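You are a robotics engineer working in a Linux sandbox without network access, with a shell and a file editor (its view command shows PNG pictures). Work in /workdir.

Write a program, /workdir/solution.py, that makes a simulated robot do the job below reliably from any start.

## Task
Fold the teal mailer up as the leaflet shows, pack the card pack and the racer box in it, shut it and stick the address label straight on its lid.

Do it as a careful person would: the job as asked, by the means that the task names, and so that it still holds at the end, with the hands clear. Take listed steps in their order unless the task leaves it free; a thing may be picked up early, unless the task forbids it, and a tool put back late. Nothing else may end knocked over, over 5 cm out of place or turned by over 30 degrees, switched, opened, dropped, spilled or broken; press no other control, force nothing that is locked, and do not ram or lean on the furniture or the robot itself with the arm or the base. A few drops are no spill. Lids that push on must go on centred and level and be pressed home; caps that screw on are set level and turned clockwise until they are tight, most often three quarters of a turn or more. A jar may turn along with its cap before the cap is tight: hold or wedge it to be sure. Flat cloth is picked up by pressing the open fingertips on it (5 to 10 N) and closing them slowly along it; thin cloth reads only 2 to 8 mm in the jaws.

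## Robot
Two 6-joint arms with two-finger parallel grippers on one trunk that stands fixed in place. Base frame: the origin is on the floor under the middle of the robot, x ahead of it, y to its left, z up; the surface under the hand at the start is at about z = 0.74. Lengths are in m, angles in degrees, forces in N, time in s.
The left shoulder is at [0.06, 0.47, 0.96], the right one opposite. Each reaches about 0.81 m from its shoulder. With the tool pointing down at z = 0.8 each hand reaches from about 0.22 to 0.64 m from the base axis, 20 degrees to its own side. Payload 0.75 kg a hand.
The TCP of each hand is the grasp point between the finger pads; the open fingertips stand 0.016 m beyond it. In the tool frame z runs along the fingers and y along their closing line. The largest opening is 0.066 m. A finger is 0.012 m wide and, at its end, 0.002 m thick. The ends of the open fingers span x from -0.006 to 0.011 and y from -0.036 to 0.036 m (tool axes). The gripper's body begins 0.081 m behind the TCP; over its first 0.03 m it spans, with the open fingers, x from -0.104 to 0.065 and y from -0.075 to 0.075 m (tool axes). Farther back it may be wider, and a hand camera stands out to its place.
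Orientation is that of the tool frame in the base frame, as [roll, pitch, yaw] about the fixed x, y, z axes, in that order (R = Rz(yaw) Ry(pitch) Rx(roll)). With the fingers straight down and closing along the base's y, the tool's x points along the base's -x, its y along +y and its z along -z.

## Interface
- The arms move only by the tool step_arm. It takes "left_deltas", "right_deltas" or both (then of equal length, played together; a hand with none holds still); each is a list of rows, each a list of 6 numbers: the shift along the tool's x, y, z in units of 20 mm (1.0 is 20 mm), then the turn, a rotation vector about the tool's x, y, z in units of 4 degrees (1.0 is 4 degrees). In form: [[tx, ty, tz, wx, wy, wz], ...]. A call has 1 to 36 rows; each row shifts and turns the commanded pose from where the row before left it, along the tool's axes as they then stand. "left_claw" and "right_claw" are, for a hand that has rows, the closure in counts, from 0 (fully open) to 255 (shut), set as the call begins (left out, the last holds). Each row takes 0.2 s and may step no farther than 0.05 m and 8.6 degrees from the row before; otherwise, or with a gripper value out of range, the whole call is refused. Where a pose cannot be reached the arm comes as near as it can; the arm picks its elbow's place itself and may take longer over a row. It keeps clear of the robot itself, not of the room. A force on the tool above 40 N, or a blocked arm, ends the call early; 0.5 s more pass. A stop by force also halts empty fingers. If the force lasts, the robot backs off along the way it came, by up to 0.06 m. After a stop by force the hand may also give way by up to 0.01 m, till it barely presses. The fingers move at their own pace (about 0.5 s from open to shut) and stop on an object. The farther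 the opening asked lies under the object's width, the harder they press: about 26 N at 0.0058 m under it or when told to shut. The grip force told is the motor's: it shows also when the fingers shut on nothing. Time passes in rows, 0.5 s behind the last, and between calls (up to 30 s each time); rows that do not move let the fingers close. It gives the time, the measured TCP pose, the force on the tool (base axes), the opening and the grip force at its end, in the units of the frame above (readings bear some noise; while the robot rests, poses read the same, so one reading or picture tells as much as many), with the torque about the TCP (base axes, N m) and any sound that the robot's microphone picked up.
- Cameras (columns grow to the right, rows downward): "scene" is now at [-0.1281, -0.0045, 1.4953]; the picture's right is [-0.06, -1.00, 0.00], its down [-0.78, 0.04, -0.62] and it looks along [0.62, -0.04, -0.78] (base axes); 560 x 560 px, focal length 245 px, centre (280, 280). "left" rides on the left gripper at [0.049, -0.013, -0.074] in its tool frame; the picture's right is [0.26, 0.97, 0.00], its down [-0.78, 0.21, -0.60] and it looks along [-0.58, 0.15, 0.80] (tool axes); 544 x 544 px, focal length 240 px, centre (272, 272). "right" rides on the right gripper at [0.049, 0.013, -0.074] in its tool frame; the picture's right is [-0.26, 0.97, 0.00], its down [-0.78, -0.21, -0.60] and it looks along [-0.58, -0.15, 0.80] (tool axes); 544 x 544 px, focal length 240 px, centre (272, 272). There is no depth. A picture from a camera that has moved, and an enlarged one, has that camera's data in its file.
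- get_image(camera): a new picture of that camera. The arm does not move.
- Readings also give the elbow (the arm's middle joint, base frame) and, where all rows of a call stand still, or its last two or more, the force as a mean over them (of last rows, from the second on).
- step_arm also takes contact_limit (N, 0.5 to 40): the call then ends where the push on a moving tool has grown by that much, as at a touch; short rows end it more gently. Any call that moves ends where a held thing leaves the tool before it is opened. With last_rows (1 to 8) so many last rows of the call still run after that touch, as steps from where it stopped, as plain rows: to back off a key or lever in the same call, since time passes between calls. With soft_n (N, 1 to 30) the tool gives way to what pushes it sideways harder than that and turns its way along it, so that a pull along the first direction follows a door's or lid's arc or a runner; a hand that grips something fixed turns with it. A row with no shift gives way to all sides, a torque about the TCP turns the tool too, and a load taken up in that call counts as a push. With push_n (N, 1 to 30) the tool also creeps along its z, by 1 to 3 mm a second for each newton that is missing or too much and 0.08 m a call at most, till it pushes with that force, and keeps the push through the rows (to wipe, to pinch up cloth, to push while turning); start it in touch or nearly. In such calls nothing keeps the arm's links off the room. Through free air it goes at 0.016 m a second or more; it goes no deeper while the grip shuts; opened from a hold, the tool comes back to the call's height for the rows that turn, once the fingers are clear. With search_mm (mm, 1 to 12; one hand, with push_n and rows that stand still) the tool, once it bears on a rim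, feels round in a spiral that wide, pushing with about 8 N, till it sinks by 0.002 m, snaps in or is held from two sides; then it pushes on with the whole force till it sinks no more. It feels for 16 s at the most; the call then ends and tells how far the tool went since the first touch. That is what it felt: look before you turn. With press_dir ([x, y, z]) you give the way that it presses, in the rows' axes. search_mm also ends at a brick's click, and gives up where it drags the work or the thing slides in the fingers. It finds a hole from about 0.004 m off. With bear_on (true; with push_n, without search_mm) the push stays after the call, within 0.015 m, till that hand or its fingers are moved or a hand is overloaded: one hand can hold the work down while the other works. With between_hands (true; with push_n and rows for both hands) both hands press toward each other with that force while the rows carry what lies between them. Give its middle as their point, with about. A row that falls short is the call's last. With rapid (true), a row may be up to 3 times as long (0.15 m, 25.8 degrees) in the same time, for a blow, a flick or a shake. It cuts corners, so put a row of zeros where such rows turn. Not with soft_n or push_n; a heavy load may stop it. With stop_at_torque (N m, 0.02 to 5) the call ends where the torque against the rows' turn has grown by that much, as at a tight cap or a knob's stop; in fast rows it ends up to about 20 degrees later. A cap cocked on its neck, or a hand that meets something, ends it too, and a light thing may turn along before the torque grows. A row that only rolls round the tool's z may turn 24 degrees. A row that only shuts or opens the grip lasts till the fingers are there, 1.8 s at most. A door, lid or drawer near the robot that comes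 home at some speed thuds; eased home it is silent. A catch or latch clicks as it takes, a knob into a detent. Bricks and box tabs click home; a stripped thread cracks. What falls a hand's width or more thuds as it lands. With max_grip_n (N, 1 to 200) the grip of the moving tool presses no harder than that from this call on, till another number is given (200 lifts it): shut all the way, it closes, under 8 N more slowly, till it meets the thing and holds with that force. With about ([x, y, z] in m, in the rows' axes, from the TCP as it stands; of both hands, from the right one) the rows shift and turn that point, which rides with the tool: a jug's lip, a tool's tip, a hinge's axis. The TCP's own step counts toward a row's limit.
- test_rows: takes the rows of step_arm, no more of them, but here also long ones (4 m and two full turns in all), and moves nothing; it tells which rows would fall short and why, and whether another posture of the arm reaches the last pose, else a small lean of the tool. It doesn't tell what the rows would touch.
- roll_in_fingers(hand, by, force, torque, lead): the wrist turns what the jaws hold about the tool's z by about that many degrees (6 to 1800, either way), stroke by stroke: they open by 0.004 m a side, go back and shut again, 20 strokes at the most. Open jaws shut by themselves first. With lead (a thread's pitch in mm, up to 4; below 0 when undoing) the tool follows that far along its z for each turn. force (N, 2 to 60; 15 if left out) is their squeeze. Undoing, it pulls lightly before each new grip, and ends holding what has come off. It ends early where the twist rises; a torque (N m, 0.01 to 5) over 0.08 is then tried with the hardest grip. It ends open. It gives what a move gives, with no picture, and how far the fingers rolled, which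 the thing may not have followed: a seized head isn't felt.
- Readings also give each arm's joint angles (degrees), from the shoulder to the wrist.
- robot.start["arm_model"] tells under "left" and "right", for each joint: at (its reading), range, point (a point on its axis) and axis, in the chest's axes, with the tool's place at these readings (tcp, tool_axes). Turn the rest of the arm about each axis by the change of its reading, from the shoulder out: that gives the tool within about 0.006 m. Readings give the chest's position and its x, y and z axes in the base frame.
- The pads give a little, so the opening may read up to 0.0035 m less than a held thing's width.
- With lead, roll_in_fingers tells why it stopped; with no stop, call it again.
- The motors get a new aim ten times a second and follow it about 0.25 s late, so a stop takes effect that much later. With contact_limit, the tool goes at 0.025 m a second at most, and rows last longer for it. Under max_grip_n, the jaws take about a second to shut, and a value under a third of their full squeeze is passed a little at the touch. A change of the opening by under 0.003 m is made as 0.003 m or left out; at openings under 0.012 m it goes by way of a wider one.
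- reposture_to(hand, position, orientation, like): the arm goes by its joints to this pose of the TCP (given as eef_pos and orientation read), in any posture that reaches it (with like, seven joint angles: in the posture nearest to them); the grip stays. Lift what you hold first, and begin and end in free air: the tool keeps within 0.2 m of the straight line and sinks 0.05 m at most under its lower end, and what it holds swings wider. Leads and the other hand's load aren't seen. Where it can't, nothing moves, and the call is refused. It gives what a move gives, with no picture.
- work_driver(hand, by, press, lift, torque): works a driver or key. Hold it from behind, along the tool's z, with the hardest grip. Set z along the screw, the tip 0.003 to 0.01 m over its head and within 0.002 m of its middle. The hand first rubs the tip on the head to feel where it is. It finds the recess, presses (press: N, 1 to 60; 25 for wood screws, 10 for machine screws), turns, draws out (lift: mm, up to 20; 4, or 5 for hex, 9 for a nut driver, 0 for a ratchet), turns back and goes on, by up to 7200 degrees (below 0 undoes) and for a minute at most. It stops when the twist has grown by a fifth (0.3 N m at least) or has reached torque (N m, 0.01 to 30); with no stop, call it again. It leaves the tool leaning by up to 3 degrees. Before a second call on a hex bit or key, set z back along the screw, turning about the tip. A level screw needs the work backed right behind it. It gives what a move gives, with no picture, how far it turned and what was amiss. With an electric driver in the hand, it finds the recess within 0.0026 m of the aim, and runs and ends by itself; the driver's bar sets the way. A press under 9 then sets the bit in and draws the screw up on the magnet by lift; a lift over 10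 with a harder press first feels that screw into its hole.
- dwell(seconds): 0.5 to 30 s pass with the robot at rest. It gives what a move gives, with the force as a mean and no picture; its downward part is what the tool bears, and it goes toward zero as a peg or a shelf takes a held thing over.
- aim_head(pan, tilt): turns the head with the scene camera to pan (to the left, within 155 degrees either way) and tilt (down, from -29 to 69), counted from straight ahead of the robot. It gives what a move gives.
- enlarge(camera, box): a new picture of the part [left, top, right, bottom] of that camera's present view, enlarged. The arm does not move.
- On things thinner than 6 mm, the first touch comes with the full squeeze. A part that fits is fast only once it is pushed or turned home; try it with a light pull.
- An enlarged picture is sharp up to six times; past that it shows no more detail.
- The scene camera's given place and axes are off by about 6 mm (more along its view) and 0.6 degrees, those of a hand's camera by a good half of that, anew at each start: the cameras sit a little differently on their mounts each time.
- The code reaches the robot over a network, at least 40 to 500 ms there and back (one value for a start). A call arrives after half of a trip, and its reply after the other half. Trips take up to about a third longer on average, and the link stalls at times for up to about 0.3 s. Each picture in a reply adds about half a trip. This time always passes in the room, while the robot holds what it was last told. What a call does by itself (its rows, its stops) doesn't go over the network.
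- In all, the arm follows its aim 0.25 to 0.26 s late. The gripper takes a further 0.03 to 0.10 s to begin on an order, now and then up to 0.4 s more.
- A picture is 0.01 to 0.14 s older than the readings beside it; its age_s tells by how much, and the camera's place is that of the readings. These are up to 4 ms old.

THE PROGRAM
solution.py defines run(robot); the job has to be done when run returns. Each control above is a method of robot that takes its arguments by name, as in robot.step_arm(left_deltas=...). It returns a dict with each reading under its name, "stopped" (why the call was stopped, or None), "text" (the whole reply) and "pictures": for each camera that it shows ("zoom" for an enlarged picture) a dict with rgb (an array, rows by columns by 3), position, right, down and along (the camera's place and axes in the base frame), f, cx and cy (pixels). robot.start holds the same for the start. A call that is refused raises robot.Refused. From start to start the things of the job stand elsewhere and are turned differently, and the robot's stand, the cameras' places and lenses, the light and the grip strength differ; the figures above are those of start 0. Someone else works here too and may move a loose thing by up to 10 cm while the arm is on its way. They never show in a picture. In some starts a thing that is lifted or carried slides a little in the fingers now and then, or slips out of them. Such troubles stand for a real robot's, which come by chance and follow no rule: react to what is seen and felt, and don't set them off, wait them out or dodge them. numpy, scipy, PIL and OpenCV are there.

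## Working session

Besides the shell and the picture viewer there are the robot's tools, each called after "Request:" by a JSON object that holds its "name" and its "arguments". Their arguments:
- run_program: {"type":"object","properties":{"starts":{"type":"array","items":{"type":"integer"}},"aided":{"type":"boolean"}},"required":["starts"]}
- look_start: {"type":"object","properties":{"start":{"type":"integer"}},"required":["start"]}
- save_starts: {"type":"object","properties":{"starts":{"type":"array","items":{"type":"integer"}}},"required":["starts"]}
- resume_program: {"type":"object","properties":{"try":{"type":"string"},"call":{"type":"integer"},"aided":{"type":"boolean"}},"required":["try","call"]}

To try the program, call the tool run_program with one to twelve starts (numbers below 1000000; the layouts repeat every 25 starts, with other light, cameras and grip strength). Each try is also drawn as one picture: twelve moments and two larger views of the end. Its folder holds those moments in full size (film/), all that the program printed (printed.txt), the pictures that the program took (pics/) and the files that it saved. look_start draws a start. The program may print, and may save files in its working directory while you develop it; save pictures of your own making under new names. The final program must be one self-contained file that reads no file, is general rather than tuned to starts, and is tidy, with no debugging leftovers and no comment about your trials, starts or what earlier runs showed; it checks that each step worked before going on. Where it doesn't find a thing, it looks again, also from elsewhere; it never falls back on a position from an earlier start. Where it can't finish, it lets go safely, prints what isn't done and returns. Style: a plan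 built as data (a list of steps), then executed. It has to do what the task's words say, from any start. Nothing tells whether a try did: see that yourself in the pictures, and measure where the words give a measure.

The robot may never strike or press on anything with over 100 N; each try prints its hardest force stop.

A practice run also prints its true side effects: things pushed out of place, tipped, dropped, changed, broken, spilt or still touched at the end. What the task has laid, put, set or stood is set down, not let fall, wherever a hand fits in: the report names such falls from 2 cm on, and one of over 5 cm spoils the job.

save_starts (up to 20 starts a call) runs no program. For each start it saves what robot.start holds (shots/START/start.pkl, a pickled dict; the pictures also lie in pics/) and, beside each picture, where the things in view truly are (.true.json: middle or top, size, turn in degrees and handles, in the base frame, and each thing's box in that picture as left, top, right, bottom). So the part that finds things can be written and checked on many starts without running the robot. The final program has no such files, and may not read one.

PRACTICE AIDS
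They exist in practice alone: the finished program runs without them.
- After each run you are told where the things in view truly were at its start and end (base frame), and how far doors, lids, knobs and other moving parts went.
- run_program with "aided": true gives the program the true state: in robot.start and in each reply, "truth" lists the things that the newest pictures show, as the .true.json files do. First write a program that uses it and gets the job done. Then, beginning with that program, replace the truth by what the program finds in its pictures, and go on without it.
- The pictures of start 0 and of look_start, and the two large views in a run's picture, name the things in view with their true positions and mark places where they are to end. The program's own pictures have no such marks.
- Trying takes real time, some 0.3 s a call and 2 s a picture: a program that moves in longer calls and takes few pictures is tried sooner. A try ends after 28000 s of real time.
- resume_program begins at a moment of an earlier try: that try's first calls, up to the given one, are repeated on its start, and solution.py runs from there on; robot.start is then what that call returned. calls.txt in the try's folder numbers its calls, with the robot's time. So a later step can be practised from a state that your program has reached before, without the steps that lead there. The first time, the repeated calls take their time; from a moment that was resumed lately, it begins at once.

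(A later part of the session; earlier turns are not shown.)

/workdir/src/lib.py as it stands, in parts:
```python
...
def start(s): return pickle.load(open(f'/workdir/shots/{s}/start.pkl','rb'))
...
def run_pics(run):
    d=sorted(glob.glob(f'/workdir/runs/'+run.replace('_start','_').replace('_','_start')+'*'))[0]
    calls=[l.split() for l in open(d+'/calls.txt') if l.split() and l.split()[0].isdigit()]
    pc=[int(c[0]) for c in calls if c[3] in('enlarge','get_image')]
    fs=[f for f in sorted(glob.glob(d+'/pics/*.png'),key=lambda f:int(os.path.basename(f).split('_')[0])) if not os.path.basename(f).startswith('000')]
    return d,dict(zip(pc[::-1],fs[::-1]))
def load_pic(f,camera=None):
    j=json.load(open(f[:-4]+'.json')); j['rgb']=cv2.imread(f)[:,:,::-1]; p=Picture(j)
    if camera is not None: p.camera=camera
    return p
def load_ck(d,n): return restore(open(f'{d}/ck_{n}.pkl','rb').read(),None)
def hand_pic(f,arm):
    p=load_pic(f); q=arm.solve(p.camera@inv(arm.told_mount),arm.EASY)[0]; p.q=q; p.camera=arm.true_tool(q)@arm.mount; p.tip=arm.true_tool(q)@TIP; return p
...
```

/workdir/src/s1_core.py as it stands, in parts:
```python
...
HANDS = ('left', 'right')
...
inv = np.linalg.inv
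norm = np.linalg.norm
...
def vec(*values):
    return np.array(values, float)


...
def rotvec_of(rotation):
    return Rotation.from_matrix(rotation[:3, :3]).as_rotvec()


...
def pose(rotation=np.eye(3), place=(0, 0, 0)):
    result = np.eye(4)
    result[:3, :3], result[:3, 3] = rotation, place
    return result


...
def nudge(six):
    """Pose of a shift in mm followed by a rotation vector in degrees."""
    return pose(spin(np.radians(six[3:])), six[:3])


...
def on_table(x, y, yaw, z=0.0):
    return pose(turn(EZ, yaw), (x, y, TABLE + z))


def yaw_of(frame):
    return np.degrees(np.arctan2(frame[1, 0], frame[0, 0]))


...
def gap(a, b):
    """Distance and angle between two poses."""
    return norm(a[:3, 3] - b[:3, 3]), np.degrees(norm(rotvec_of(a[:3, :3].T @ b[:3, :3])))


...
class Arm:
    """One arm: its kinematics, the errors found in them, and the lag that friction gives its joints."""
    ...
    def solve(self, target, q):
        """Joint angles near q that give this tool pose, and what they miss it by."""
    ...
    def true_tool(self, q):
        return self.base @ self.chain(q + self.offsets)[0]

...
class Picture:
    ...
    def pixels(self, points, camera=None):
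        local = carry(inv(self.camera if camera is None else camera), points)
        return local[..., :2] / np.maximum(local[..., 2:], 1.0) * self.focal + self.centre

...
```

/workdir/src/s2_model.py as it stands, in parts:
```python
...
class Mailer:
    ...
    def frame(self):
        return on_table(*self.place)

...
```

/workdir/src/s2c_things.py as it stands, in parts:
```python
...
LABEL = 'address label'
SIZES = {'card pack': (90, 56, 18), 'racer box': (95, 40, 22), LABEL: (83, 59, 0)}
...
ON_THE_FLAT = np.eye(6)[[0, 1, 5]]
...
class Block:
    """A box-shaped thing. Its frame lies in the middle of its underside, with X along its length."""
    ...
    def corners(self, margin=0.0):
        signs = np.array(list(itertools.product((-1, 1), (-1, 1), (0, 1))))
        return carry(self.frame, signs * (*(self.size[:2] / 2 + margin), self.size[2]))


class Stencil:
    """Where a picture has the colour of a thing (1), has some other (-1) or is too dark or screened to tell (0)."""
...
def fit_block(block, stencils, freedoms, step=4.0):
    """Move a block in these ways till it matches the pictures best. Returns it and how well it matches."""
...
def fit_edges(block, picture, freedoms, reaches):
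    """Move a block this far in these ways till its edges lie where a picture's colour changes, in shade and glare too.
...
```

```bash
cd /workdir/src; cat > t8.py <<'E'
from lib import *
rg=np.random.default_rng(0)
d,P=run_pics('088_20'); job=load_ck(d,62)
for call in (71,83):
  p=hand_pic(P[call],job.rig.arm['right']); print(P[call],np.degrees(p.q).round())
  print(job.label.frame[:3,3],yaw_of(job.label.frame))
  for k in range(8):
    g=Block(job.label.frame@nudge(vec(*rg.uniform(-1,1,2),0,0,0,rg.uniform(-1,1))*(k>0)),job.label.size)
    b2,m2=fit_edges(g,p,ON_THE_FLAT,vec(8,8,4)); print(b2.frame[:2,3].round(1),round(yaw_of(b2.frame),1),round(m2,2))
E
OMP_NUM_THREADS=1 python3 t8.py
```

```text
/workdir/runs/088_start20/pics/086_right.png [  49.   25.  105.   -3.   86. -110.]
[ 254.27 -312.91  815.  ] -33.94136872675482
[ 254.8 -311.5] -33.7 0.62
[ 255.  -311.6] -33.6 0.61
[ 254.8 -311.4] -33.8 0.61
[ 255.  -311.6] -33.7 0.61
[ 253.2 -310.4] -33.6 0.57
[ 255.  -311.6] -33.7 0.61
[ 254.8 -311.4] -33.8 0.61
[ 253.2 -310.4] -33.6 0.57
/workdir/runs/088_start20/pics/099_right.png [  49.   25.  105.   -3.   86. -110.]
[ 254.27 -312.91  815.  ] -33.94136872675482
[ 254.9 -311.5] -33.7 0.59
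[ 253.4 -310.5] -33.8 0.57
[ 253.4 -310.5] -33.8 0.57
[ 253.4 -310.5] -33.8 0.57
[ 254.8 -311.5] -33.7 0.59
[ 253.4 -310.5] -33.8 0.57
[ 254.8 -311.5] -33.7 0.59
[ 254.8 -311.5] -33.7 0.59
```

```bash
cd /workdir/runs/088_start20; sed -n 58,80p calls.txt | cut -c1-200; ls pics | tail -30 | tr '\n' ' '; cat pics/086_right.json | head -c 900; grep -n "def fit_edges" -A32 /workdir/solution.py | diff - <(grep -n "def fit_edges" -A32 /workdir/src/s2c_things.py) | head -5; cat /workdir/src/p2.py
```

```text
58 122.8 s enlarge
59 123.2 s get_image
60 123.4 s enlarge
61 123.8 s get_image
62 124.0 s get_image
63 125.5 s get_image
64 125.8 s enlarge
65 128.3 s reposture_to
66 128.5 s test_rows
67 130.2 s step_arm
68 131.3 s step_arm
69 132.4 s step_arm
70 133.5 s step_arm
71 133.7 s get_image
72 135.0 s step_arm
73 137.1 s step_arm
74 145.1 s step_arm
75 146.8 s step_arm
76 147.0 s get_image
77 147.3 s enlarge
78 149.8 s reposture_to
79 150.0 s test_rows
80 151.7 s step_arm
074_zoom.json 074_zoom.png 075_left.json 075_left.png 076_right.json 076_right.png 077_scene.json 077_scene.png 078_zoom.json 078_zoom.png 086_right.json 086_right.png 092_scene.json 092_scene.png 093_zoom.json 093_zoom.png 099_right.json 099_right.png 106_scene.json 106_scene.png 107_zoom.json 107_zoom.png 114_right.json 114_right.png 121_scene.json 121_scene.png 122_zoom.json 122_zoom.png 127_right.json 127_right.png {"position": [0.3256, -0.2511, 0.9136], "right": [-0.4643, -0.6588, 0.592], "down": [-0.4407, 0.7517, 0.4909], "along": [-0.7683, -0.033, -0.6392], "f": 240.3, "cx": 272.0, "cy": 272.0, "age_s": 0.031}1,33c1,33
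< 928:def fit_edges(block, picture, freedoms, reaches):
< 929-    """Move a block this far in these ways till its edges lie where a picture's colour changes, in shade and glare too.
< 930-
< 931-    Returns the block and how much of its outline is seen.
SNAP[0]=True; MOST[0]=4
@guarded
def run(job):
    plan = build_plan(); R=job.rig.robot
    for s in plan[:4]: achieve(job,s)
    def fd(): x=R.truth['label feeder']; note('FEEDER',x['centre'],x['yaw'],x.get('tilt'))
    fd(); take=plan[-2].needs[1]
    achieve(job,take); job.rig.picture('scene'); fd()
    home = job.mailer.frame @ shift(60,0,LID_TOP); home=on_table(392,20,0,LID_TOP); tilted=lambda angle,y=0,z=0: home @ shift(0, y, z) @ about(29.5 * EY, EX, -angle) @ job.grasp
    note('enter',job.rig.enter('right', [tilted(35, z=120), tilted(20, y=-15, z=70), tilted(35), tilted(30, y=-35, z=-14)]),job.rig.arm['right'].flipped)
    for _ in range(3):
        job.rig.move({'right': tilted(20, y=-15, z=70)}, free=True); job.rig.settle('right')
        if measure_grasp(job): break
    job.park('right'); let_go_of_all(job); job.rig.picture('scene'); fd(); job.snap('right',job.label.middle); note(R.truth[LABEL])
```

```bash
cd /workdir/runs; for r in 087_start14 087_start20 088_start5 088_start8 088_start33; do grep -A1 "^pinch" $r/log.txt | grep thing | head -1; done; cd ../src; cat > t8.py <<'E'
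from lib import *
d,P=run_pics('088_20'); job=load_ck(d,62); print(P)
for call in (71,):
  p=hand_pic(P[call],job.rig.arm['right']); a=job.rig.arm['right']
  p0=load_pic(P[call]); print(a.solve(p0.camera@inv(a.told_mount),a.EASY)[1])
  print(job.label.frame[:3,3],yaw_of(job.label.frame))
  im=cv2.imread(P[call])
  for b,c in ((Block(on_table(252,-315,-33,75),SIZES[LABEL]),(0,255,0)),(Block(on_table(254.8,-311.5,-33.7,75),SIZES[LABEL]),(0,0,255))):
     cv2.polylines(im,[(p.pixels(b.corners()[[1,3,7,5]])*16).astype(np.int32)],True,c,1,cv2.LINE_AA,4)
     print(fit_edges(b,p,ON_THE_FLAT,vec(0.1,.1,.1))[1])
  cv2.imwrite('/workdir/v/a.png',cv2.resize(im[:272,170:442],None,fx=2.5,fy=2.5))
E
OMP_NUM_THREADS=1 python3 t8.py
```

```text
  thing 70 addre [ 247. -416.  815.] 2 err [-4.2  1.9  0. ] 0.7 0.74 [2.91 0.41]
  thing 69 addre [ 252. -310.  815.] -34 err [-3.2  1.5  0. ] 0.4 0.57 [3.17 0.22]
  thing 69 addre [ 225. -385.  815.] -24 err [-2.6  1.3  0. ] -0.8 0.92 [0.4  0.41]
  thing 111 addre [ 224. -436.  815.] 14 err [-3.8  2.4  0. ] -0.4 0.57 [2.47 0.82]
  thing 108 addre [ 234. -435.  815.] 16 err [3.8 0.4 0. ] 1.1 0.76 [1.22 1.1 ]
{107: '/workdir/runs/088_start20/pics/127_right.png', 102: '/workdir/runs/088_start20/pics/122_zoom.png', 101: '/workdir/runs/088_start20/pics/121_scene.png', 96: '/workdir/runs/088_start20/pics/114_right.png', 89: '/workdir/runs/088_start20/pics/107_zoom.png', 88: '/workdir/runs/088_start20/pics/106_scene.png', 83: '/workdir/runs/088_start20/pics/099_right.png', 77: '/workdir/runs/088_start20/pics/093_zoom.png', 76: '/workdir/runs/088_start20/pics/092_scene.png', 71: '/workdir/runs/088_start20/pics/086_right.png', 64: '/workdir/runs/088_start20/pics/078_zoom.png', 63: '/workdir/runs/088_start20/pics/077_scene.png', 62: '/workdir/runs/088_start20/pics/076_right.png',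 61: '/workdir/runs/088_start20/pics/075_left.png', 60: '/workdir/runs/088_start20/pics/074_zoom.png', 59: '/workdir/runs/088_start20/pics/073_scene.png', 58: '/workdir/runs/088_start20/pics/072_zoom.png', 57: '/workdir/runs/088_start20/pics/071_scene.png', 56: '/workdir/runs/088_start20/pics/070_zoom.png', 54: '/workdir/runs/088_start20/pics/068_right.png', 52: '/workdir/runs/088_start20/pics/065_right.png', 50: '/workdir/runs/088_start20/pics/063_right.png', 48: '/workdir/runs/088_start20/pics/060_right.png', 46: '/workdir/runs/088_start20/pics/058_right.png', 44: '/workdir/runs/088_start20/pics/055_right.png', 42: '/workdir/runs/088_start20/pics/053_right.png', 40: '/workdir/runs/088_start20/pics/050_right.png', 38: '/workdir/runs/088_start20/pics/048_right.png', 36: '/workdir/runs/088_start20/pics/045_right.png', 34: '/workdir/runs/088_start20/pics/043_right.png', 32: '/workdir/runs/088_start20/pics/040_zoom.png', 30: '/workdir/runs/088_start20/pics/037_left.png', 28: '/workdir/runs/088_start20/pics/034_left.png', 26: '/workdir/runs/088_start20/pics/032_left.png', 24: '/workdir/runs/088_start20/pics/029_left.png', 22: '/workdir/runs/088_start20/pics/027_left.png', 20: '/workdir/runs/088_start20/pics/024_left.png', 18: '/workdir/runs/088_start20/pics/021_left.png', 16: '/workdir/runs/088_start20/pics/019_left.png', 14: '/workdir/runs/088_start20/pics/016_left.png', 12: '/workdir/runs/088_start20/pics/014_left.png', 10: '/workdir/runs/088_start20/pics/011_left.png', 8: '/workdir/runs/088_start20/pics/009_zoom.png', 7: '/workdir/runs/088_start20/pics/008_scene.png'}
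0.0086621562828767
[ 254.27 -312.91  815.  ] -33.94136872675482
0.3589633588263512
0.6133462181182816
```

View /workdir/v/a.png

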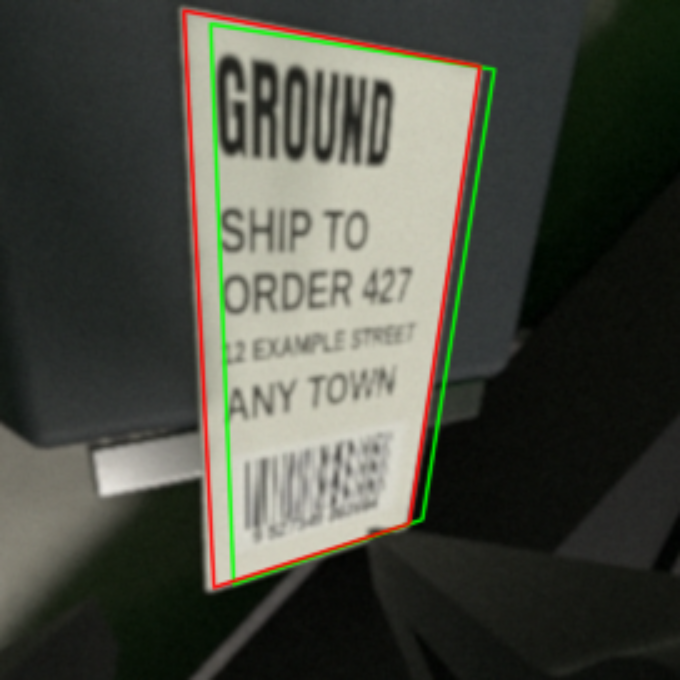

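```bash
cd /workdir; cp solution.py /workdir/src/old/solution_p2.py; cat > solution.py <<'E'
import numpy as np
def run(robot):
    def show(t,r):
        print(t,r.get('clock'),r.get('right_eef_pos'),r.get('right_orientation'),r.get('right_joint angles'),[ (k,p['position'],p['along']) for k,p in r.get('pictures',{}).items() if k=='right'])
    show('start',robot.start)
    r=robot.get_image(camera='right'); print(list(r)); show('img',r)
    r=robot.dwell(seconds=0.5); show('dwell',r)
    r=robot.get_image(camera='right'); show('img',r)
    r=robot.dwell(seconds=2); show('dwell',r)
    r=robot.get_image(camera='right'); show('img',r)
E
ls runs | tail -5
```

```text
087_start8
088_start20
088_start33
088_start5
088_start8
```

Request:
{"name": "resume_program", "arguments": {"try": "088_start20", "call": 70, "aided": true}}

```text
start 20: the program ran to its end; ended at 138 s after 5 calls; force stops 0; side effects: none; picture: runs/089_start20/film.png
truly, at the start (base frame, m): teal mailer middle [0.28, 0.095, 0.741], turned -105.0 degrees; card pack middle [0.282, 0.557, 0.758], turned -173.0 degrees; teal mailer inside top [0.284, 0.093, 0.743], turned -105.0 degrees; racer box middle [0.292, 0.427, 0.76], turned -180.0 degrees; address label middle [0.258, -0.311, 0.815], turned -124.0 degrees; teal mailer right outer wall middle [0.247, -0.027, 0.741], turned to -0.0 degrees (shut 90.0, open 0.0); teal mailer right back ear middle [0.334, -0.04, 0.741], turned to 0.0 degrees (shut 90.0, open 0.0); teal mailer back wall middle [0.366, 0.071, 0.741], turned to -0.0 degrees (shut 90.0, open 0.0); teal mailer right wall top middle [0.237, -0.062, 0.741], turned to 0.0 degrees (shut 90.0, open 0.0); teal mailer right front ear middle [0.165, 0.007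, 0.741], turned to -0.0 degrees (shut 90.0, open 0.0); teal mailer front wall middle [0.195, 0.118, 0.741], turned to 0.0 degrees (shut 90.0, open 0.0); teal mailer right inner wall middle [0.228, -0.096, 0.741], turned to 0.0 degrees (shut 90.0, open 0.0); teal mailer right lid wing middle [0.422, -0.055, 0.741], turned to 0.0 degrees (shut 90.0, open 0.0); teal mailer lid middle [0.45, 0.048, 0.741], turned to -0.0 degrees (shut 90.0, open 0.0); teal mailer left back ear middle [0.395, 0.182, 0.741], turned to 0.0 degrees (shut 90.0, open 0.0); teal mailer left outer wall middle [0.314, 0.216, 0.741], turned to -0.0 degrees (shut 90.0, open 0.0)
truly, at the end (base frame, m): teal mailer middle [0.28, 0.095, 0.741], turned -105.0 degrees; card pack middle [0.282, 0.557, 0.758], turned -173.0 degrees; teal mailer inside top [0.284, 0.093, 0.743], turned -105.0 degrees; racer box middle [0.292, 0.427, 0.76], turned -180.0 degrees; address label middle [0.258, -0.311, 0.815], turned -124.0 degrees; label feeder middle [0.293, -0.334, 0.777], turned -124.0 degrees; teal mailer right inner wall middle [0.228, -0.096, 0.741], turned to 0.0 degrees (shut 90.0, open 0.0); teal mailer right wall top middle [0.237, -0.062, 0.741], turned to 0.0 degrees (shut 90.0, open 0.0); teal mailer left inner wall middle [0.332, 0.285, 0.741], turned to 0.0 degrees (shut 90.0, open 0.0); teal mailer left wall top middle [0.323, 0.251, 0.741], turned to 0.0 degrees (shut 90.0, open 0.0); teal mailer right back ear middle [0.334, -0.04, 0.741], turned to 0.0 degrees (shut 90.0, open 0.0); teal mailer right outer wall middle [0.247, -0.027, 0.741], turned to -0.0 degrees (shut 90.0, open 0.0); teal mailer left outer wall middle [0.314, 0.216, 0.741], turned to -0.0 degrees (shut 90.0, open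 0.0); teal mailer left back ear middle [0.395, 0.182, 0.741], turned to 0.0 degrees (shut 90.0, open 0.0); teal mailer right lid wing middle [0.422, -0.055, 0.741], turned to 0.0 degrees (shut 90.0, open 0.0); teal mailer left front ear middle [0.226, 0.229, 0.741], turned to -0.0 degrees (shut 90.0, open 0.0)
truly, parts that move: teal mailer right outer wall turns from 90 (shut) to 0 (open) degrees: -0 at the start, -0 to -0 on the way, -0 at the end; teal mailer right back ear turns from 90 (shut) to 0 (open) degrees: 0 at the start, 0 to 0 on the way, 0 at the end; teal mailer back wall turns from 90 (shut) to 0 (open) degrees: -0 at the start, -0 to -0 on the way, -0 at the end; teal mailer right wall top turns from 90 (shut) to 0 (open) degrees: 0 at the start, 0 to 0 on the way, 0 at the end; teal mailer right front ear turns from 90 (shut) to 0 (open) degrees: -0 at the start, -0 to -0 on the way, -0 at the end; teal mailer front wall turns from 90 (shut) to 0 (open) degrees: 0 at the start, 0 to 0 on the way, 0 at the end; teal mailer right inner wall turns from 90 (shut) to 0 (open) degrees: 0 at the start, 0 to 0 on the way, 0 at the end; teal mailer right lid wing turns from 90 (shut) to 0 (open) degrees: 0 at the start, 0 to 0 on the way, 0 at the end
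start 133.5 [0.2581, -0.2574, 0.8553] [144.7, 9.4, -23.6] [48.9, 24.4, 0.0, 105.4, -2.7, 86.4, -109.5] []
['stopped', 'text', 'taken', 'truth', 'pictures']
img None None None None [('right', array([ 0.3256, -0.2511,  0.9137]), array([-0.7683, -0.0329, -0.6392]))]
dwell 134.9 [0.2582, -0.2573, 0.8554] [144.8, 9.4, -23.6] [48.9, 24.4, 0.0, 105.5, -2.7, 86.4, -109.5] []
img None None None None [('right', array([ 0.3256, -0.2511,  0.9138]), array([-0.768 , -0.0326, -0.6395]))]
dwell 137.8 [0.2582, -0.2573, 0.8556] [144.8, 9.4, -23.6] [48.9, 24.3, 0.0, 105.5, -2.7, 86.3, -109.5] []
img None None None None [('right', array([ 0.3256, -0.2511,  0.914 ]), array([-0.7675, -0.0318, -0.6402]))]
```

```bash
cd /workdir/src; cat > t8.py <<'E'
from lib import *
d,P=run_pics('088_20'); job=load_ck(d,62); a=job.rig.arm['right']
told=pose(Rotation.from_euler('xyz',[144.7,9.4,-23.6],degrees=True).as_matrix(),(258.1,-257.4,855.3))
p0=load_pic(P[71]); print(gap(told@a.told_mount,p0.camera))
q,miss=a.solve(told,np.radians([48.9,24.4,105.4,-2.7,86.4,-109.5])); print(np.degrees(q),miss)
p=hand_pic(P[71],a); print(np.degrees(p.q), gap(p.camera,a.true_tool(q)@a.mount))
p.camera=a.true_tool(q)@a.mount
z=load_pic(P[64]); z.camera=load_pic(P[63]).camera@job.rig.head
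lab=fit_block(job.label,[Stencil(z,LABEL,on_dark=True)],ON_THE_FLAT)[0]; print(lab.frame[:3,3])
rg=np.random.default_rng(0)
for k in range(25):
    g=Block(lab.frame@nudge(vec(*rg.uniform(-.5,.5,2),0,0,0,rg.uniform(-.5,.5))*(k>0)),lab.size)
    b2,m2=fit_edges(g,p,ON_THE_FLAT,vec(8,8,4)); print(b2.frame[:2,3].round(1),round(yaw_of(b2.frame),1),round(m2,2),end='; ')
E
OMP_NUM_THREADS=1 python3 t8.py; sed -n '/^def fit_edges/,/^def find_goods/p' old/solution_p2.py | diff - <(sed -n '/^def fit_edges/,/^def find_goods/p' s2c_things.py)
```

```text
(np.float64(1.5846718799772452), np.float64(0.10850256375262825))
[  48.89   24.45  105.42   -2.72   86.39 -109.5 ] 0.0002442324905023658
[  48.83   24.68  105.05   -2.66   86.47 -109.59] (np.float64(1.5758427844218912), np.float64(0.10720699136645542))
[ 254.32 -312.95  815.  ]
[ 252.4 -315.4] -33.3 0.51; [ 253.8 -313. ] -33.4 0.49; [ 252.5 -315. ] -33.3 0.5; [ 250.9 -311.1] -31.9 0.49; [ 250.9 -311.1] -32.0 0.49; [ 252.4 -315.4] -33.3 0.51; [ 252.4 -315.4] -33.3 0.51; [ 252.4 -315.4] -33.2 0.51; [ 252.5 -315. ] -33.5 0.5; [ 252.1 -311.9] -31.9 0.47; [ 249.8 -312.2] -33.6 0.48; [ 249.4 -313.2] -33.3 0.5; [ 252.3 -315.3] -33.7 0.5; [ 252.8 -314.5] -33.6 0.49; [ 252.4 -315.4] -33.2 0.51; [ 252.2 -311.9] -32.0 0.47; [ 252.3 -315.3] -33.7 0.5; [ 252.3 -315.3] -33.7 0.5; [ 249.3 -313.1] -33.4 0.5; [ 251.3 -309.9] -34.3 0.49; [ 250.8 -311.1] -33.3 0.5; [ 252.7 -314.7] -33.5 0.49; [ 254.4 -312.2] -34.2 0.48; [ 252.4 -315.4] -33.3 0.51; [ 252.4 -315.4] -33.3 0.51; 
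```

```bash
cd /workdir/src; cat > t8.py <<'E'
from lib import *
d,P=run_pics('088_20'); job=load_ck(d,62); a=job.rig.arm['right']
told=pose(Rotation.from_euler('xyz',[144.7,9.4,-23.6],degrees=True).as_matrix(),(258.1,-257.4,855.3))
p0=load_pic(P[71]); print((inv(told)@p0.camera)[:3,3],a.told_mount[:3,3])
print(np.degrees(rotvec_of(inv(told)@p0.camera@inv(a.told_mount))))
for s in (0,5,13,20):
    S=start(s)
    for h in HANDS: print(s,h,Arm(h,S).told_mount[:3,3],S[h+'_width'])
# checkpoints: told pose against hand pictures taken right before
for run in ('085_29','085_34','085_41'):
  d,P=run_pics(run)
  for f in sorted(glob.glob(d+'/ck_*.pkl'),key=lambda f:int(f.split('_')[-1][:-4])):
    n=int(f.split('_')[-1][:-4]); job=load_ck(d,n)
    for c in range(n-3,n+1):
        if c in P and P[c].endswith(('left.png','right.png')):
            h=P[c].split('_')[-1][:-4]; a=job.rig.arm[h]; e=(inv(a.told)@load_pic(P[c]).camera)[:3,3]-a.told_mount[:3,3]
            if norm(e)<5: print(n,h[0],e.round(1),round(a.width),end='; ')
  print()
E
OMP_NUM_THREADS=1 python3 t8.py | cut -c1-1500
```

```text
[ 49.01  12.07 -73.8 ] [ 48.26  13.32 -73.18]
[ 0.09 -0.06 -0.02]
0 left [ 48.83 -13.29 -74.34] 0.066
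0 right [ 49.39  12.57 -73.04] 0.066
5 left [ 48.62 -12.58 -74.04] 0.066
5 right [ 48.83  12.67 -73.25] 0.066
13 left [ 48.98 -12.94 -73.92] 0.0661
13 right [ 49.37  12.83 -73.26] 0.0661
20 left [ 48.49 -12.72 -74.06] 0.0659
20 right [ 48.26  13.32 -73.18] 0.0659
62 l [ 0.3 -0.5 -0.3] 66; 62 r [ 0.6 -0.4  0.4] 66; 76 l [ 0.2 -0.1 -0.1] 66; 76 r [0.1 0.1 0.6] 66; 109 l [-0.  -0.1 -0.2] 66; 109 r [-0.3 -0.2  0.2] 0; 127 l [ 0.1 -0.3 -0.3] 40; 127 r [-0.2 -0.2  0.4] 0; 139 l [ 0.3 -0.  -0.1] 40; 139 r [ 0.5 -0.7 -0.1] 66; 154 l [ 0.3 -0.1 -0.1] 0; 154 r [ 0.1 -0.2  0.2] 66; 169 l [ 0.3 -0.3 -0.2] 0; 169 r [ 0.1 -0.6  0.3] 66; 199 l [-0.4 -0.4 -0.1] 40; 199 r [ 0.2 -0.4  0.3] 0; 212 l [ 0.1 -0.3 -0.1] 0; 212 r [ 0.3 -0.3  0.4] 0; 227 l [ 0.4 -0.  -0.1] 0; 227 r [-0.2 -0.2  0.1] 66; 260 l [ 0.2 -0.3 -0.1] 66; 260 r [-0.4  0.1  0.1] 0; 284 l [ 0.2 -0.1 -0.2] 40; 284 r [-0.1 -0.6  0.8] 0; 300 l [-0.1 -0.2  0. ] 40; 300 r [-0.2 -0.4  0.1] 40; 328 l [ 0.2 -0.2  0.1] 0; 328 r [-0.2 -0.3  0.2] 40; 390 l [ 0.2 -0.2 -0.1] 66; 390 r [-0.2 -0.3  0.2] 40; 404 l [ 0.4 -0.1 -0.4] 0; 404 r [-0.2 -0.5  0.3] 40; 421 l [ 0.4 -0.1 -0.5] 40; 421 r [-0.2 -0.4  0.2] 40; 449 l [ 0.3 -0.1 -0.3] 40; 449 r [ 0.  -0.2  0.1] 0; 500 l [ 0.5 -0.4 -1.4] 40; 500 r [-0.1 -0.2  0.1] 66; 512 l [-0.1 -0.1 -0.2] 40; 512 r [-0.4 -0.5  0.3] 0; 531 l [ 0.2 -0.1 -0.4] 40; 531 r [ 0.  -0.6  0.4] 0; 565 r [-0.1 -0.5  0.4] 0; 565 l [ 0.4 -0.3 -0.3] 62; 565 r [-0.1 -0.5  0.4] 0; 599 r [-0.3 -0.4  0.2] 0; 599 l [ 0.4  0.  -0.4] 46; 599 r [-0.3 -0.4  0.2] 0; 618 l [ 0.1  0.1 -0.1] 40; 618 r [-0.3 -0.4  0.2] 0; 642 l [ 0.2 -0.5  0.2] 30; 642 r [-0.3 -0.7 -0. ] 41; 680 l [-0.  -0.3 -0.2] 66; 680 r [ 0.2 -0.3  0.1] 41; 716 l [ 0.6 -0.4  0. ] 41; 716 r [-0.2 -0.8  0.4] 66; 761 l [ 0.2 -0.
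62 l [0.  0.1 0. ] 66; 62 r [-0.1 -0.4 -0.8] 66; 76 l [-0.2 -0.4  0.2] 0; 76 r [ 0.2 -0.4 -0.3] 66; 91 l [-0.3  0.1 -0.1] 0; 91 r [-0.  -0.2 -0.5] 66; 124 l [-0.1 -0.2  0. ] 66; 124 r [ 0.2 -0.5 -0.7] 0; 142 l [-0.1 -0.2  0.1] 40; 142 r [ 0.3 -0.3 -0.6] 0; 157 l [ 0.1 -0.4  0.1] 40; 157 r [ 0.2 -0.2 -0.4] 66; 171 l [-0.3  0.   0. ] 0; 171 r [-0.1 -0.2 -0.4] 66; 186 l [-0.2 -0.2  0. ] 0; 186 r [ 0.2 -0.2 -0.7] 66; 216 l [ 0.2  0.  -0.1] 40; 216 r [ 0.1 -0.2 -0.2] 0; 231 l [-0.2 -0.1 -0. ] 0; 231 r [ 0.1 -0.1 -0.3] 0; 246 l [-0.3 -0.3 -0.1] 0; 246 r [ 0.3 -0.6 -0.4] 66; 276 l [-0.3 -0.   0.1] 66; 276 r [ 0.1  0.1 -0.4] 0; 301 l [-0.1 -0.   0. ] 40; 301 r [-0.  -0.4 -0.6] 0; 320 l [ 0.1  0.  -0.1] 40; 320 r [-0.2 -0.2 -0.5] 40; 348 l [-0.  -0.4  0.1] 0; 348 r [-0.  -0.4 -0.1] 40; 411 l [-0.1 -0.2  0.1] 66; 411 r [-0.1 -0.2 -0.5] 40; 425 l [-0.1  0.  -0.2] 0; 425 r [ 0.3 -0.1 -0.3] 40; 444 l [-0.1 -0.3 -0.1] 40; 444 r [ 0.2 -0.4 -0.5] 40; 472 l [-0.1 -0.3  0.1] 40; 472 r [ 0.  -0.2 -0.8] 0; 523 l [-0.1 -0.3  0.2] 40; 523 r [ 0.  -0.2 -0.3] 66; 537 l [-0.4 -0.4 -0.1] 40; 537 r [-0.1 -0.4 -0.7] 0; 556 l [-0.1  0.1 -0.1] 40; 556 r [-0.1 -0.1 -0.2] 0; 590 r [-0.1 -0.3 -0.4] 0; 590 l [ 0.1 -0.1  0.2] 62; 590 r [-0.1 -0.3 -0.4] 0; 625 r [-0.1 -0.4 -0.3] 0; 625 l [ 0.1 -0.1 -0.1] 46; 625 r [-0.1 -0.4 -0.3] 0; 644 l [-0.2 -0.4 -0.1] 40; 644 r [-0.1 -0.4 -0.3] 0; 670 l [ 0.  -0.2  0.2] 30; 670 r [ 0.4 -0.1 -0.4] 40; 706 l [-0.2 -0.2 -0. ] 66; 706 r [ 0.1 -0.4 -0.5] 40; 745 l [-0.2 -0.2  0
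65 l [ 0.1 -0.2  0.2] 66; 65 r [-0.8  0.8 -0.8] 66; 80 l [-0.1 -0.   0.1] 66; 80 r [ 0.2 -0.2 -0. ] 66; 93 l [0.  0.1 0.1] 66; 93 r [-0.5 -0.6 -0. ] 0; 108 l [ 0.2 -0.  -0.3] 0; 108 r [-0.3  0.2  0.2] 0; 123 l [ 0.3  0.1 -0.1] 0; 123 r [-0.3 -0.1 -0.1] 0; 138 l [0.3 0.1 0. ] 0; 138 r [0.1 0.2 0.1] 66; 168 l [ 0.2 -0.1  0.1] 66; 168 r [-0.3  0.4 -0.3] 0; 186 l [ 0.1 -0.2 -0.4] 40; 186 r [-0.1 -0.   0.1] 0; 200 l [ 0.3 -0.2 -0.1] 40; 200 r [-0.   0.4 -0.1] 66; 214 l [ 0.2 -0.   0.3] 0; 214 r [-0.1  0.5 -0. ] 66; 229 l [-0.2 -0.1  0. ] 0; 229 r [ 0.2 -0.1 -0.3] 66; 260 l [-0.3 -0.5 -0.4] 40; 260 r [-0.2 -0.2 -0. ] 0; 273 l [ 0.4 -0.2  0.2] 0; 273 r [-0.2 -0.1  0. ] 0; 288 l [0.1 0.  0.2] 0; 288 r [-0.1 -0.1  0.2] 66; 321 l [0.4 0.3 0.1] 66; 321 r [-0.4  0.4  0.2] 0; 345 l [ 0.  -0.5 -0.7] 40; 345 r [-0.1  0.1 -0.2] 0; 360 l [ 0.3 -0.3  0.1] 40; 360 r [-0.3  0.4 -0.5] 40; 388 l [-0.1 -0.2  0. ] 0; 388 r [-0.4  0.1 -0.2] 40; 448 l [ 0.1 -0.1  0.1] 66; 448 r [-0.1  0.  -0.6] 40; 459 l [-0.4 -0.1 -0.1] 0; 459 r [-0.1  0.  -0. ] 40; 478 l [-0.1 -0.4 -0.4] 40; 478 r [-0.1 -0.  -0.2] 40; 505 l [-0.  -0.5 -0.3] 40; 505 r [-0.1  0.  -0.2] 0; 562 l [-0.2 -0.1 -0.4] 40; 562 r [-0.2  0.3 -0.1] 66; 576 l [-0.3  0.1  0. ] 40; 576 r [-0.4  0.5 -0.5] 0; 592 l [-0.3 -0.1 -0.1] 40; 592 r [-0.1  0.3  0. ] 0; 624 r [-0.2  0.2 -0.1] 0; 624 l [ 0.4  0.2 -0. ] 62; 624 r [-0.2  0.1 -0.1] 0; 659 r [-0.4  0.3 -0.1] 0; 659 l [ 0.7  0.1 -0. ] 46; 659 r [-0.4  0.3 -0.1] 0; 678 l [-0.2 -0.2 -0. ] 40; 678 r [
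```

```bash
cd /workdir/src; cat ed.py; cat s4_job.py | sed -n 1,400p
```

```text
def sub(f,a,b,n=1):
    s=open(f).read(); assert s.count(a)>=1,(f,a); open(f,'w').write(s.replace(a,b) if n==0 else s.replace(a,b,n))
def cut(f,a,b,new):
    s=open(f).read(); i=s.index(a); j=s.index(b,i) if b else len(s); open(f,'w').write(s[:i]+new+s[j:])


# ---------------------------------------------------------------- the job

END = {'back': 1, 'front': -1}
GAZES = ((20, 60), (-20, 60), (0, 55))


def park_pose(hand):
    side = SIDE[hand]
    return pose(attitude(0, 25 * side, 180 * side), (370, 290 * side, TABLE + 220))


def finger(axes, place, outward, width=OPEN):
    """Pose of a hand whose finger on the outward side ends at this place."""
    return pose(axes, place) @ shift(0, -np.sign(axes[:, 1] @ outward) * width / 2, 0)


def on_panel(mailer, panel, point, bearing, rise, camera):
    """Pose of a hand with its fingertips on both sides of a point of a panel.

    Seen on the flat blank, the hand lies towards this bearing and rises from the card by this angle, with its
    camera to the left (1) or the right (-1) of the bearing.
    """
    frame = mailer.frames()[list(PANELS).index(panel)]
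    return frame @ pose(turn(EZ, bearing) @ turn(EY, -rise) @ np.column_stack([camera * EY, -camera * EZ, -EX]), point)


def raised(tip, height):
    return shift(z=height) @ tip


def at_level(tip, level):
    return raised(tip, TABLE + level - tip[2, 3])


def drawn_back(tip, distance):
    return tip @ shift(z=-distance)


def grounded(tip, level, width=0.0):
    """This pose, lifted or lowered till the lowest corner of its fingertips is at this level over the table."""
    low = tip[2, 3] - 5.2 * abs(tip[2, 0]) - (width / 2 + 1) * abs(tip[2, 1])
    return raised(tip, TABLE + level - low)


def through(keys, steps=3):
    """Rows of numbers that lead evenly through the given rows, the first one left out."""
    keys = np.array(keys, float)
    return [a + (b - a) * share for a, b in zip(keys, keys[1:]) for share in np.linspace(0, 1, steps + 1)[1:]]


class Job:
    """What is known of the scene, and the moves that many steps share."""

    def __init__(self, robot):
        self.rig = Rig(robot)
        self.mailer, self.goods = None, {}
        self.label, self.pinch, self.grasp = None, None, None
        self.places, self.obstacles = {}, []
        self.feeder_yaw, self.finger_room = 0.0, 6.0
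        self.clicks = dict.fromkeys(HANDS, 0)
        self.finished = set()

    def pictures(self, point, span):
        return [self.rig.close_up(point, span), *map(self.rig.picture, HANDS)]

    def elsewhere(self, search):
        """Run a search, and while it finds nothing run it again with the head turned another way."""
        for pan, tilt in GAZES:
            try:
                return search()
            except Setback:
                self.rig.call('aim_head', pan=pan, tilt=tilt)
                self.rig.picture('scene')
        return search()

    def look(self, folds, in_doubt=False):
        """See the mailer anew, with the hands parked. folds tells how its creases should have changed."""
        def search():
            pictures, best, most = self.pictures(carry(self.mailer.frame, (20, 0, 60)), 560), None, 0.45
            for far, angles in itertools.product((False, True), (folds, {})):
                guess = self.mailer.changed(angles=angles)
                seen = track(rove(guess, pictures) if far else guess, pictures, folds)
                note('  quality', far, round(quality(seen, pictures), 2))  # dev
                if quality(seen, pictures) > most:
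                    best, most = seen, quality(seen, pictures)
                if most > 0.62 and not (in_doubt and angles):
                    break
            self.seen(pictures, best)  # dev
            if best is None:
                raise Setback('the mailer is not in view')
            return best

        self.mailer = self.elsewhere(search)

    def check(self):
        """Make sure, just before a hand touches it, that the mailer is still in its place."""
        pictures = [self.rig.close_up(carry(self.mailer.frame, (20, 0, 30)), 560)]
        seen = refine(climb(self.mailer, pictures), pictures, [])
        distance, angle = gap(seen.frame, self.mailer.frame)
        note('  check', round(distance, 1), round(angle, 1), round(agreement(seen, pictures)), round(agreement(self.mailer, pictures)))  # dev
        if (distance > 6 or angle > 3) and agreement(seen, pictures) > agreement(self.mailer, pictures):
            raise Moved('the mailer has been moved')

    def glance(self, *creases):
        """Follow the mailer and these creases while the hands are at work on it."""
        self.mailer = refine(self.mailer, [self.rig.close_up(carry(self.mailer.frame, (20, 0, 80)), 500)], creases, (12, 7, 4, 3))
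        self.seen([], self.mailer)  # dev

    def find(self, name):
        """Search the board and then the mailer's surroundings for one of the goods."""
        def search():
            last = self.goods[name].middle if name in self.goods else vec(400, self.places['packing'][1] + 380, TABLE)
            for point, span in ((last, 420), (vec(400, 250, TABLE), 900)):
                try:
                    return find_goods(name, self.pictures(point, span), self.mailer)
                except Setback as setback:
                    failure = setback
            raise failure

        self.goods[name] = self.elsewhere(search)
        self.seen_thing(name, self.goods[name])  # dev
        return self.goods[name]

    def axes(self, lean_x, lean_y, camera):
        """Tool axes given in the mailer's frame."""
        return self.mailer.frame[:3, :3] @ attitude(lean_x, lean_y, camera)

    def approach(self, hand, tip, back, width):
        self.rig.travel({hand: drawn_back(tip, back)}, {hand: width})
        self.check()

    def recover(self):
        """After a setback: ease off, let go of the card, back away and park."""
        for hand in sorted(HANDS, key=lambda hand: hand not in self.rig.stopped):
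            arm = self.rig.arm[hand]
            if self.grasp is None and arm.asked + 1 < arm.width:
                self.rig.grip(hand, min(arm.width + 25, OPEN), max_grip_n=200)
            for way in (drawn_back(raised(arm.tip, 5), 80), raised(arm.tip, 80), shift(30, 30 * SIDE[hand], 80) @ arm.tip):
                try:
                    if gap(arm.tip, park_pose(hand))[0] > 60:
                        self.rig.move({hand: way}, stride=15)
                    self.park(hand)
                    break
                except Setback as setback:
                    print(setback)
            else:
                self.rig.anchor(hand, park_pose(hand))

    def park(self, *hands):
        for hand in hands:
            arm = self.rig.arm[hand]
            if arm.flipped or not arm.synced:
                self.rig.move({hand: pose(arm.goal[:3, :3], park_pose(hand)[:3, 3])}, stride=35)
                self.rig.anchor(hand, park_pose(hand))
        self.rig.travel({hand: park_pose(hand) for hand in hands})

    def leave(self, *hands, back=130):
        """Lift the hands off what they touch, draw them back and park them."""
        lifted = {hand: raised(self.rig.arm[hand].goal, 8) for hand in hands}
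        self.rig.move({hand: [tip, drawn_back(tip, back), pose(tip[:3, :3], between(drawn_back(tip, back), park_pose(hand), 0.6)[:3, 3])]
                       for hand, tip in lifted.items()})
        self.park(*hands)

    def press(self, hand, tip, newtons, width=0.0):
        """Set the fingertips down from just above and press."""
        self.rig.move({hand: raised(tip, 5)}, free=True, width={hand: width})
        self.rig.settle(hand)
        self.rig.move({hand: tip}, stride=3, force={hand: -newtons * EZ})

    def hold_down(self, hand, point, axes, width=0.0):
        """Pin the card to the table at this point of the mailer's frame."""
        tip = grounded(pose(axes, carry(self.mailer.frame, (*point, 0))), CARD, width)
        self.approach(hand, tip, 130, width)
        self.rig.move({hand: drawn_back(tip, 30)}, free=True)
        self.press(hand, tip, 10, width)

    def pry(self, hand, creases, panel, point, outward, camera, tops, lean=0.0, above=60):
        """Raise a flap that lies on the table: press a finger against its edge and lift, a little more each time.

        The flap springs back to a little above the table, so the next bite gets under it. The hand ends there.
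        """
        rig, flat = self.rig, self.mailer.changed(angles=dict.fromkeys(creases, 0))
        way = flat.frame[:3, :3] @ outward
        axes = self.axes(*(6 * outward[:2] + (lean, 0)), camera)

        def at(angle, beyond=0.0):
            spot = flat.changed(angles=dict.fromkeys(creases, angle / len(creases))).spot(panel, point + beyond * outward)
            return raised(finger(axes, spot, way), -0.5 + 5.2 * abs(axes[2, 0]))

        rig.travel({hand: raised(at(0, 5), above)}, {hand: OPEN})
        rig.move({hand: raised(at(0, 5), 6)}, free=True)
        rig.settle(hand)
        rig.move({hand: at(0, 5)}, stride=4, force={hand: -2.5 * EZ})
        for top in tops:
            rig.move({hand: at(0)}, stride=3, force={hand: -5 * way - 2.5 * EZ}, rest=2)
            rig.move({hand: [at(top * share) for share in (0.33, 0.67, 1)]}, stride=6, force={hand: -5 * way})
            self.say(hand, panel, way)  # dev
            rig.move({hand: [at(0.8 * top, 7), at(0.4 * top, 7), raised(at(0, 5), 3), at(0, 5)]}, stride=10)
            self.say(hand, panel, way)  # dev

    def sweep(self, hand, panel, creases, keys, outward, width=OPEN, back=0, **options):
        """Lead a fingertip along with a folding panel, coming from this far back.

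        Each key holds the angles of the creases, the fingertip's place on the flat blank and the hand's attitude.
        """
        way = []
        for key in through(keys[:1] + keys)[2:]:
            spot = self.mailer.changed(angles=dict(zip(creases, key))).spot(panel, key[-6:-3])
            way.append(finger(self.axes(*key[-3:]), spot, self.mailer.frame[:3, :3] @ outward, width))
        if back:
            self.rig.travel({hand: drawn_back(way[0], back)}, {hand: width})
        self.rig.move({hand: way}, width={hand: width}, **{'stride': 12} | options)
        self.say(hand, panel, self.mailer.frame[:3, :3] @ outward)  # dev


# ---------------------------------------------------------------- moving the mailer about

EDGES = [(f'{hand} {panel}', vec(x, y * side, 0), vec(out_x, out_y * side, 0)) for hand, side in SIDE.items()
         for panel, x, y, out_x, out_y in (('inner wall', 52, 205, 1, 0), ('inner wall', -52, 205, -1, 0),
                                           ('wing', 190, 138.2, 0, 1), ('front ear', -85, 142.5, 0, 1))]
SHARES = np.linspace(0, 1, 7)


def drags(start, target):
    """Ways to slide the mailer straight with the fingertips pressed on its floor, which hardly lets it turn."""
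    detours = [(target - start.place) * part for part in (1, 0.5)]
    if abs(target[2] - start.place[2]) > 12:
        detours += [vec(x, y, 0) for x in (-40, 0, 40) for y in (-45, 45, 80)]
    for hand, detour in itertools.product(HANDS, detours):
        grip = pose(attitude(0, 0, 180), (30, 0, CARD))
        if start.angles['back wall'] > 30:
            lean = np.interp(start.angles['back wall'], (65, 88), (-10, -28))
            grip = pose(attitude(lean, 0, 180), (-22, 15 * SIDE[hand], CARD + 5.2 * sin(-lean)))
        stages = [start.changed(share * detour * (1, 1, 0)) for share in SHARES]
        yield hand, stages, [mailer.frame @ grip for mailer in stages], OPEN, 6


def pushes(start, target, obstacles):
    """Ways to turn the mailer with a fingertip against one of its edges.

    The tip trails, or it would dig into the table, and the hand leans away from the lid once that stands up.
    """
    angle, raised_lid = np.clip(target[2] - start.place[2], -25, 25), start.angles['back wall'] > 30
    middle, spread = (15 * EX, 115) if raised_lid else (45 * EX, 140)
    for (panel, point, outward), hand in itertools.product(EDGES, HANDS):
        lever = np.cross(outward, point - middle)[2]
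        if lever * angle <= 0 or start.spot(panel, point)[2] > TABLE + 6:
            continue
        pivot = middle + np.cross(outward, EZ) * spread ** 2 / lever
        frames = [start.frame @ about(pivot, EZ, share * angle) for share in SHARES]
        spots = [carry(start.frame, point + 12 * outward)] + [carry(frame, point + 4 * outward) for frame in frames]
        lean = 12 * unit(spots[-1] - spots[0]) + raised_lid * abs(outward[0]) * 18 * np.sign(point[1]) * start.frame[:3, 1]
        axes = attitude(max(lean[0], 15 * (min(spot[0] for spot in spots) < 275)), lean[1], 180)
        if all(235 < spot[0] < 600 and cv2.pointPolygonTest(outline, spot[:2], True) < -margin
               for spot in spots for outline, margin in obstacles):
            yield (hand, [Mailer(*frame[:2, 3], yaw_of(frame), start.angles) for frame in frames],
                   [grounded(pose(axes, spot), 0) for spot in spots], 0, 1.5)


def best_shove(job, target):
    """The drag or push within reach that brings the mailer nearest to a place without running it into something."""
    def cost(shove, then_push=True):
        hand, stages, way, width = shove[:4]
        miss = stages[-1].place - target
        left = norm(miss[:2]) + 8 * max(abs(miss[2]) - 1.5, 0)
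        if width and then_push and abs(miss[2]) > 12:
            left = min([left, *(130 + cost(push, False) for push in pushes(stages[-1], target, job.obstacles))])
        overlap = max(sum(cv2.intersectConvexConvex(outline_of(corners), outline)[0] for corners in mailer.footprint()
                          for outline, _ in job.obstacles) for mailer in stages[2::2])
        return left + overlap / 4 - SIDE[hand] * way[0][1, 3] / 1000 + 100 * (gap(way[0], way[-1])[0] < 6)

    for shove in sorted([*drags(job.mailer, target), *pushes(job.mailer, target, job.obstacles)], key=cost):
        hand, _, way = shove[:3]
        if job.rig.arm[hand].reaches(drawn_back(way[0], 110), *way, shift(15, -15 * SIDE[hand]) @ way[-1]):
            return shove
    raise Setback('the mailer is out of reach')


def slide(job, target):
    """Take the mailer towards a place: by shoves while its front wall lies flat, then by a wall."""
    rig = job.rig
    if job.mailer.angles['front wall'] > 60:
        hand = 'left' if job.mailer.place[1] + target[1] > -20 else 'right'
        hold_box(job, hand, target, packed=job.mailer.angles['tuck flap'] > 30)
        return let_go(job, hand)
    hand, stages, way, width, newtons = best_shove(job, target)
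    note('  shove', hand, width, way[0][:3, 3].round(), stages[-1].place.round())  # dev
    job.approach(hand, way[0], 110, width)
    job.press(hand, way[0], newtons, width)
    job.mailer = stages[-1]
    rig.move({hand: way[1:]}, stride=8, force={hand: -newtons * EZ})
    behind = np.clip((way[-1] - rig.arm[hand].tip)[:2, 3], -15, 15)
    rig.move({hand: shift(*behind) @ way[-1]}, stride=4, force={hand: -newtons * EZ})
    note('  behind', behind, (way[-1] - rig.arm[hand].tip)[:3, 3])  # dev
    rig.move({hand: way[-1] if width else between(way[-1], way[-2], 8 / max(gap(way[-1], way[-2])[0], 0.1))})
    job.leave(hand, back=110)


# ---------------------------------------------------------------- folding

def raise_handle(job, end):
    """Stand the left ear of a wall up, to serve as a handle."""
    ear, x = f'left {end} ear', 92 * END[end]
    if end == 'back':
        job.hold_down('right', (-15, 30), job.axes(0, -30, -90))
    else:
        job.hold_down('right', (-25, -22), job.axes(-13, -28, 95))
    job.pry('left', [ear], ear, vec(x, 142.5, 0), EY, 180, (22, 40))
    job.sweep('left', ear, [ear], [(angle, x, reach, under, 0, lean, 180) for angle, reach, under, lean in (
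        (0, 138, 1, 6), (20, 136, -12, 6), (40, 136, -8, 10), (70, 134, -1, 20), (112, 134, -1, 18))], EY, rest=2)
    job.sweep('left', ear, [ear], [(90, x, 138, -1, 0, 22, 180), (60, x, 160, -8, 0, 25, 180)], EY, stride=18)
    job.leave('left', 'right', back=100)


def crease_wall(job, end, angle, seconds):
    """Pinch the left ear of a wall and fold the wall well over by it. The ear is bent so that the hand clears the table."""
    rig, wall, ear, way = job.rig, f'{end} wall', f'left {end} ear', END[end]

    def bent(angle):
        bend = np.interp(angle, (0, 20, 35, 45, 60, 75, 110, 130, 145, 165), (45, 40, 29, 22, 11, 0, -3, -14, -30, -48))
        return job.mailer.changed(angles={wall: angle, ear: bend})

    def grip(angle, back=0.0):
        point = (way * (102 + back * (0.3 + 0.5 * sin(angle))), 109 + back, CARD / 2)
        return on_panel(bent(angle), ear, point, 90 - 18 * way, 0, way)

    def thumb(angle):
        return pose(job.axes(8 if end == 'back' else -34, -10, -180), bent(angle).spot(wall, (way * 112, -25, -2)))

    now, after = job.mailer.angles[wall], np.clip(angle - 65, 60, 100)
    aside = shift(*(job.mailer.spot(ear, (way * 102, 125, 0)) - bent(now).spot(ear, (way * 102, 125, 0))))
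    rig.anchor('left', grip(now, 120), True)
    if end == 'front' and not rig.allows('left', [grip(now, 50), grip(now), grip(now + 20)]):
        job.places[wall] = job.mailer.place + (15, 0, -3)
        raise Setback(f'the {wall} lies too near the robot')
    job.check()
    rig.move({'left': aside @ grip(now, 50)}, width={'left': 44}, free=True)
    rig.move({'left': aside @ grip(now)}, stride=15, free=True)
    job.say('left', ear, EZ)  # dev
    rig.move({'left': grip(now)}, width={'left': 0}, rest=4)
    rig.move({'left': [grip(between) for between in np.linspace(now, min(angle, 135), 16)[1:]]}, stride=10)
    if angle > 135:
        rig.travel({'right': drawn_back(thumb(135), 90)}, {'right': 0})
        rig.move({'right': thumb(128)}, free=True)
        down = np.linspace(135, angle, 6)
        rig.move({'left': list(map(grip, down)), 'right': list(map(thumb, down))}, stride=6, force={'right': -5 * EZ})
        for newtons in range(7, 20, 2):
            note('thumb', newtons, (rig.arm['right'].tip - thumb(angle))[:3, 3], )  # dev
            if (rig.arm['right'].tip - thumb(angle))[2, 3] < 1:
                break
            rig.move({'right': thumb(angle)}, force={'right': -newtons * EZ})
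    rig.call('dwell', seconds=seconds)
    job.say('right', wall, EZ)  # dev
    if angle > 135:
        rig.move({'left': list(map(grip, down[::-1])), 'right': list(map(thumb, down[::-1]))}, stride=10)
        job.leave('right', back=90)
    rig.move({'left': [grip(between) for between in np.linspace(min(angle, 135), after, 6)[1:]]}, stride=15)
    rig.grip('left', 40)
    rig.move({'left': [grip(after, 50), raised(grip(after, 100), 60)]})
    job.park('left')


def box_grip(mailer, hand, packed=False):
    """Pose of a hand that pinches the front wall: or a side wall of the packed box, clear of the lid's flaps."""
    side = SIDE[hand]
    if packed:
        return mailer.frame @ pose(attitude(-29, 0, 0), (-22, 89.8 * side, 50))
    return mailer.frame @ pose(attitude(0, 22 * side, -90 * side), (-56.5, 48 * side, 39))


def hold_box(job, hand, place=None, packed=False):
    """Pinch the front wall, slide the box to this place, and press it on the table."""
    rig, tip = job.rig, box_grip(job.mailer, hand, packed)
    job.approach(hand, tip, 90, 40)
    rig.move({hand: tip}, stride=15, free=True)
    rig.settle(hand)
    rig.grip(hand, 0)
    if place is not None:
        way = [job.mailer.changed(share * (place - job.mailer.place)) for share in np.linspace(0, 1, 6)]
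        rig.move({hand: [raised(box_grip(mailer, hand, packed), 2) for mailer in way]}, stride=12, free=True)
        rig.settle(hand)
        job.mailer = way[-1]
    rig.move({hand: box_grip(job.mailer, hand, packed)}, force={hand: -12 * EZ * (place is None)})


def let_go(job, hand):
    job.rig.move({hand: job.rig.arm[hand].goal})
    job.rig.grip(hand, 40)
    job.leave(hand, back=80)


def push_flap(job, hand, flap, point, leans, camera, top, rest):
    """Fold an upright flap over with the closed fingers on this point of it. The hand leans as given at 0 and 150 degrees."""
    side, now = SIDE[hand], job.mailer.angles[flap]

    def key(angle, under=4.0):
        lean = [np.interp(angle, (0, 150), row) for row in np.transpose(leans)]
        return angle, point[0], point[1] * side, -under, lean[0], lean[1] * side, camera * side
```

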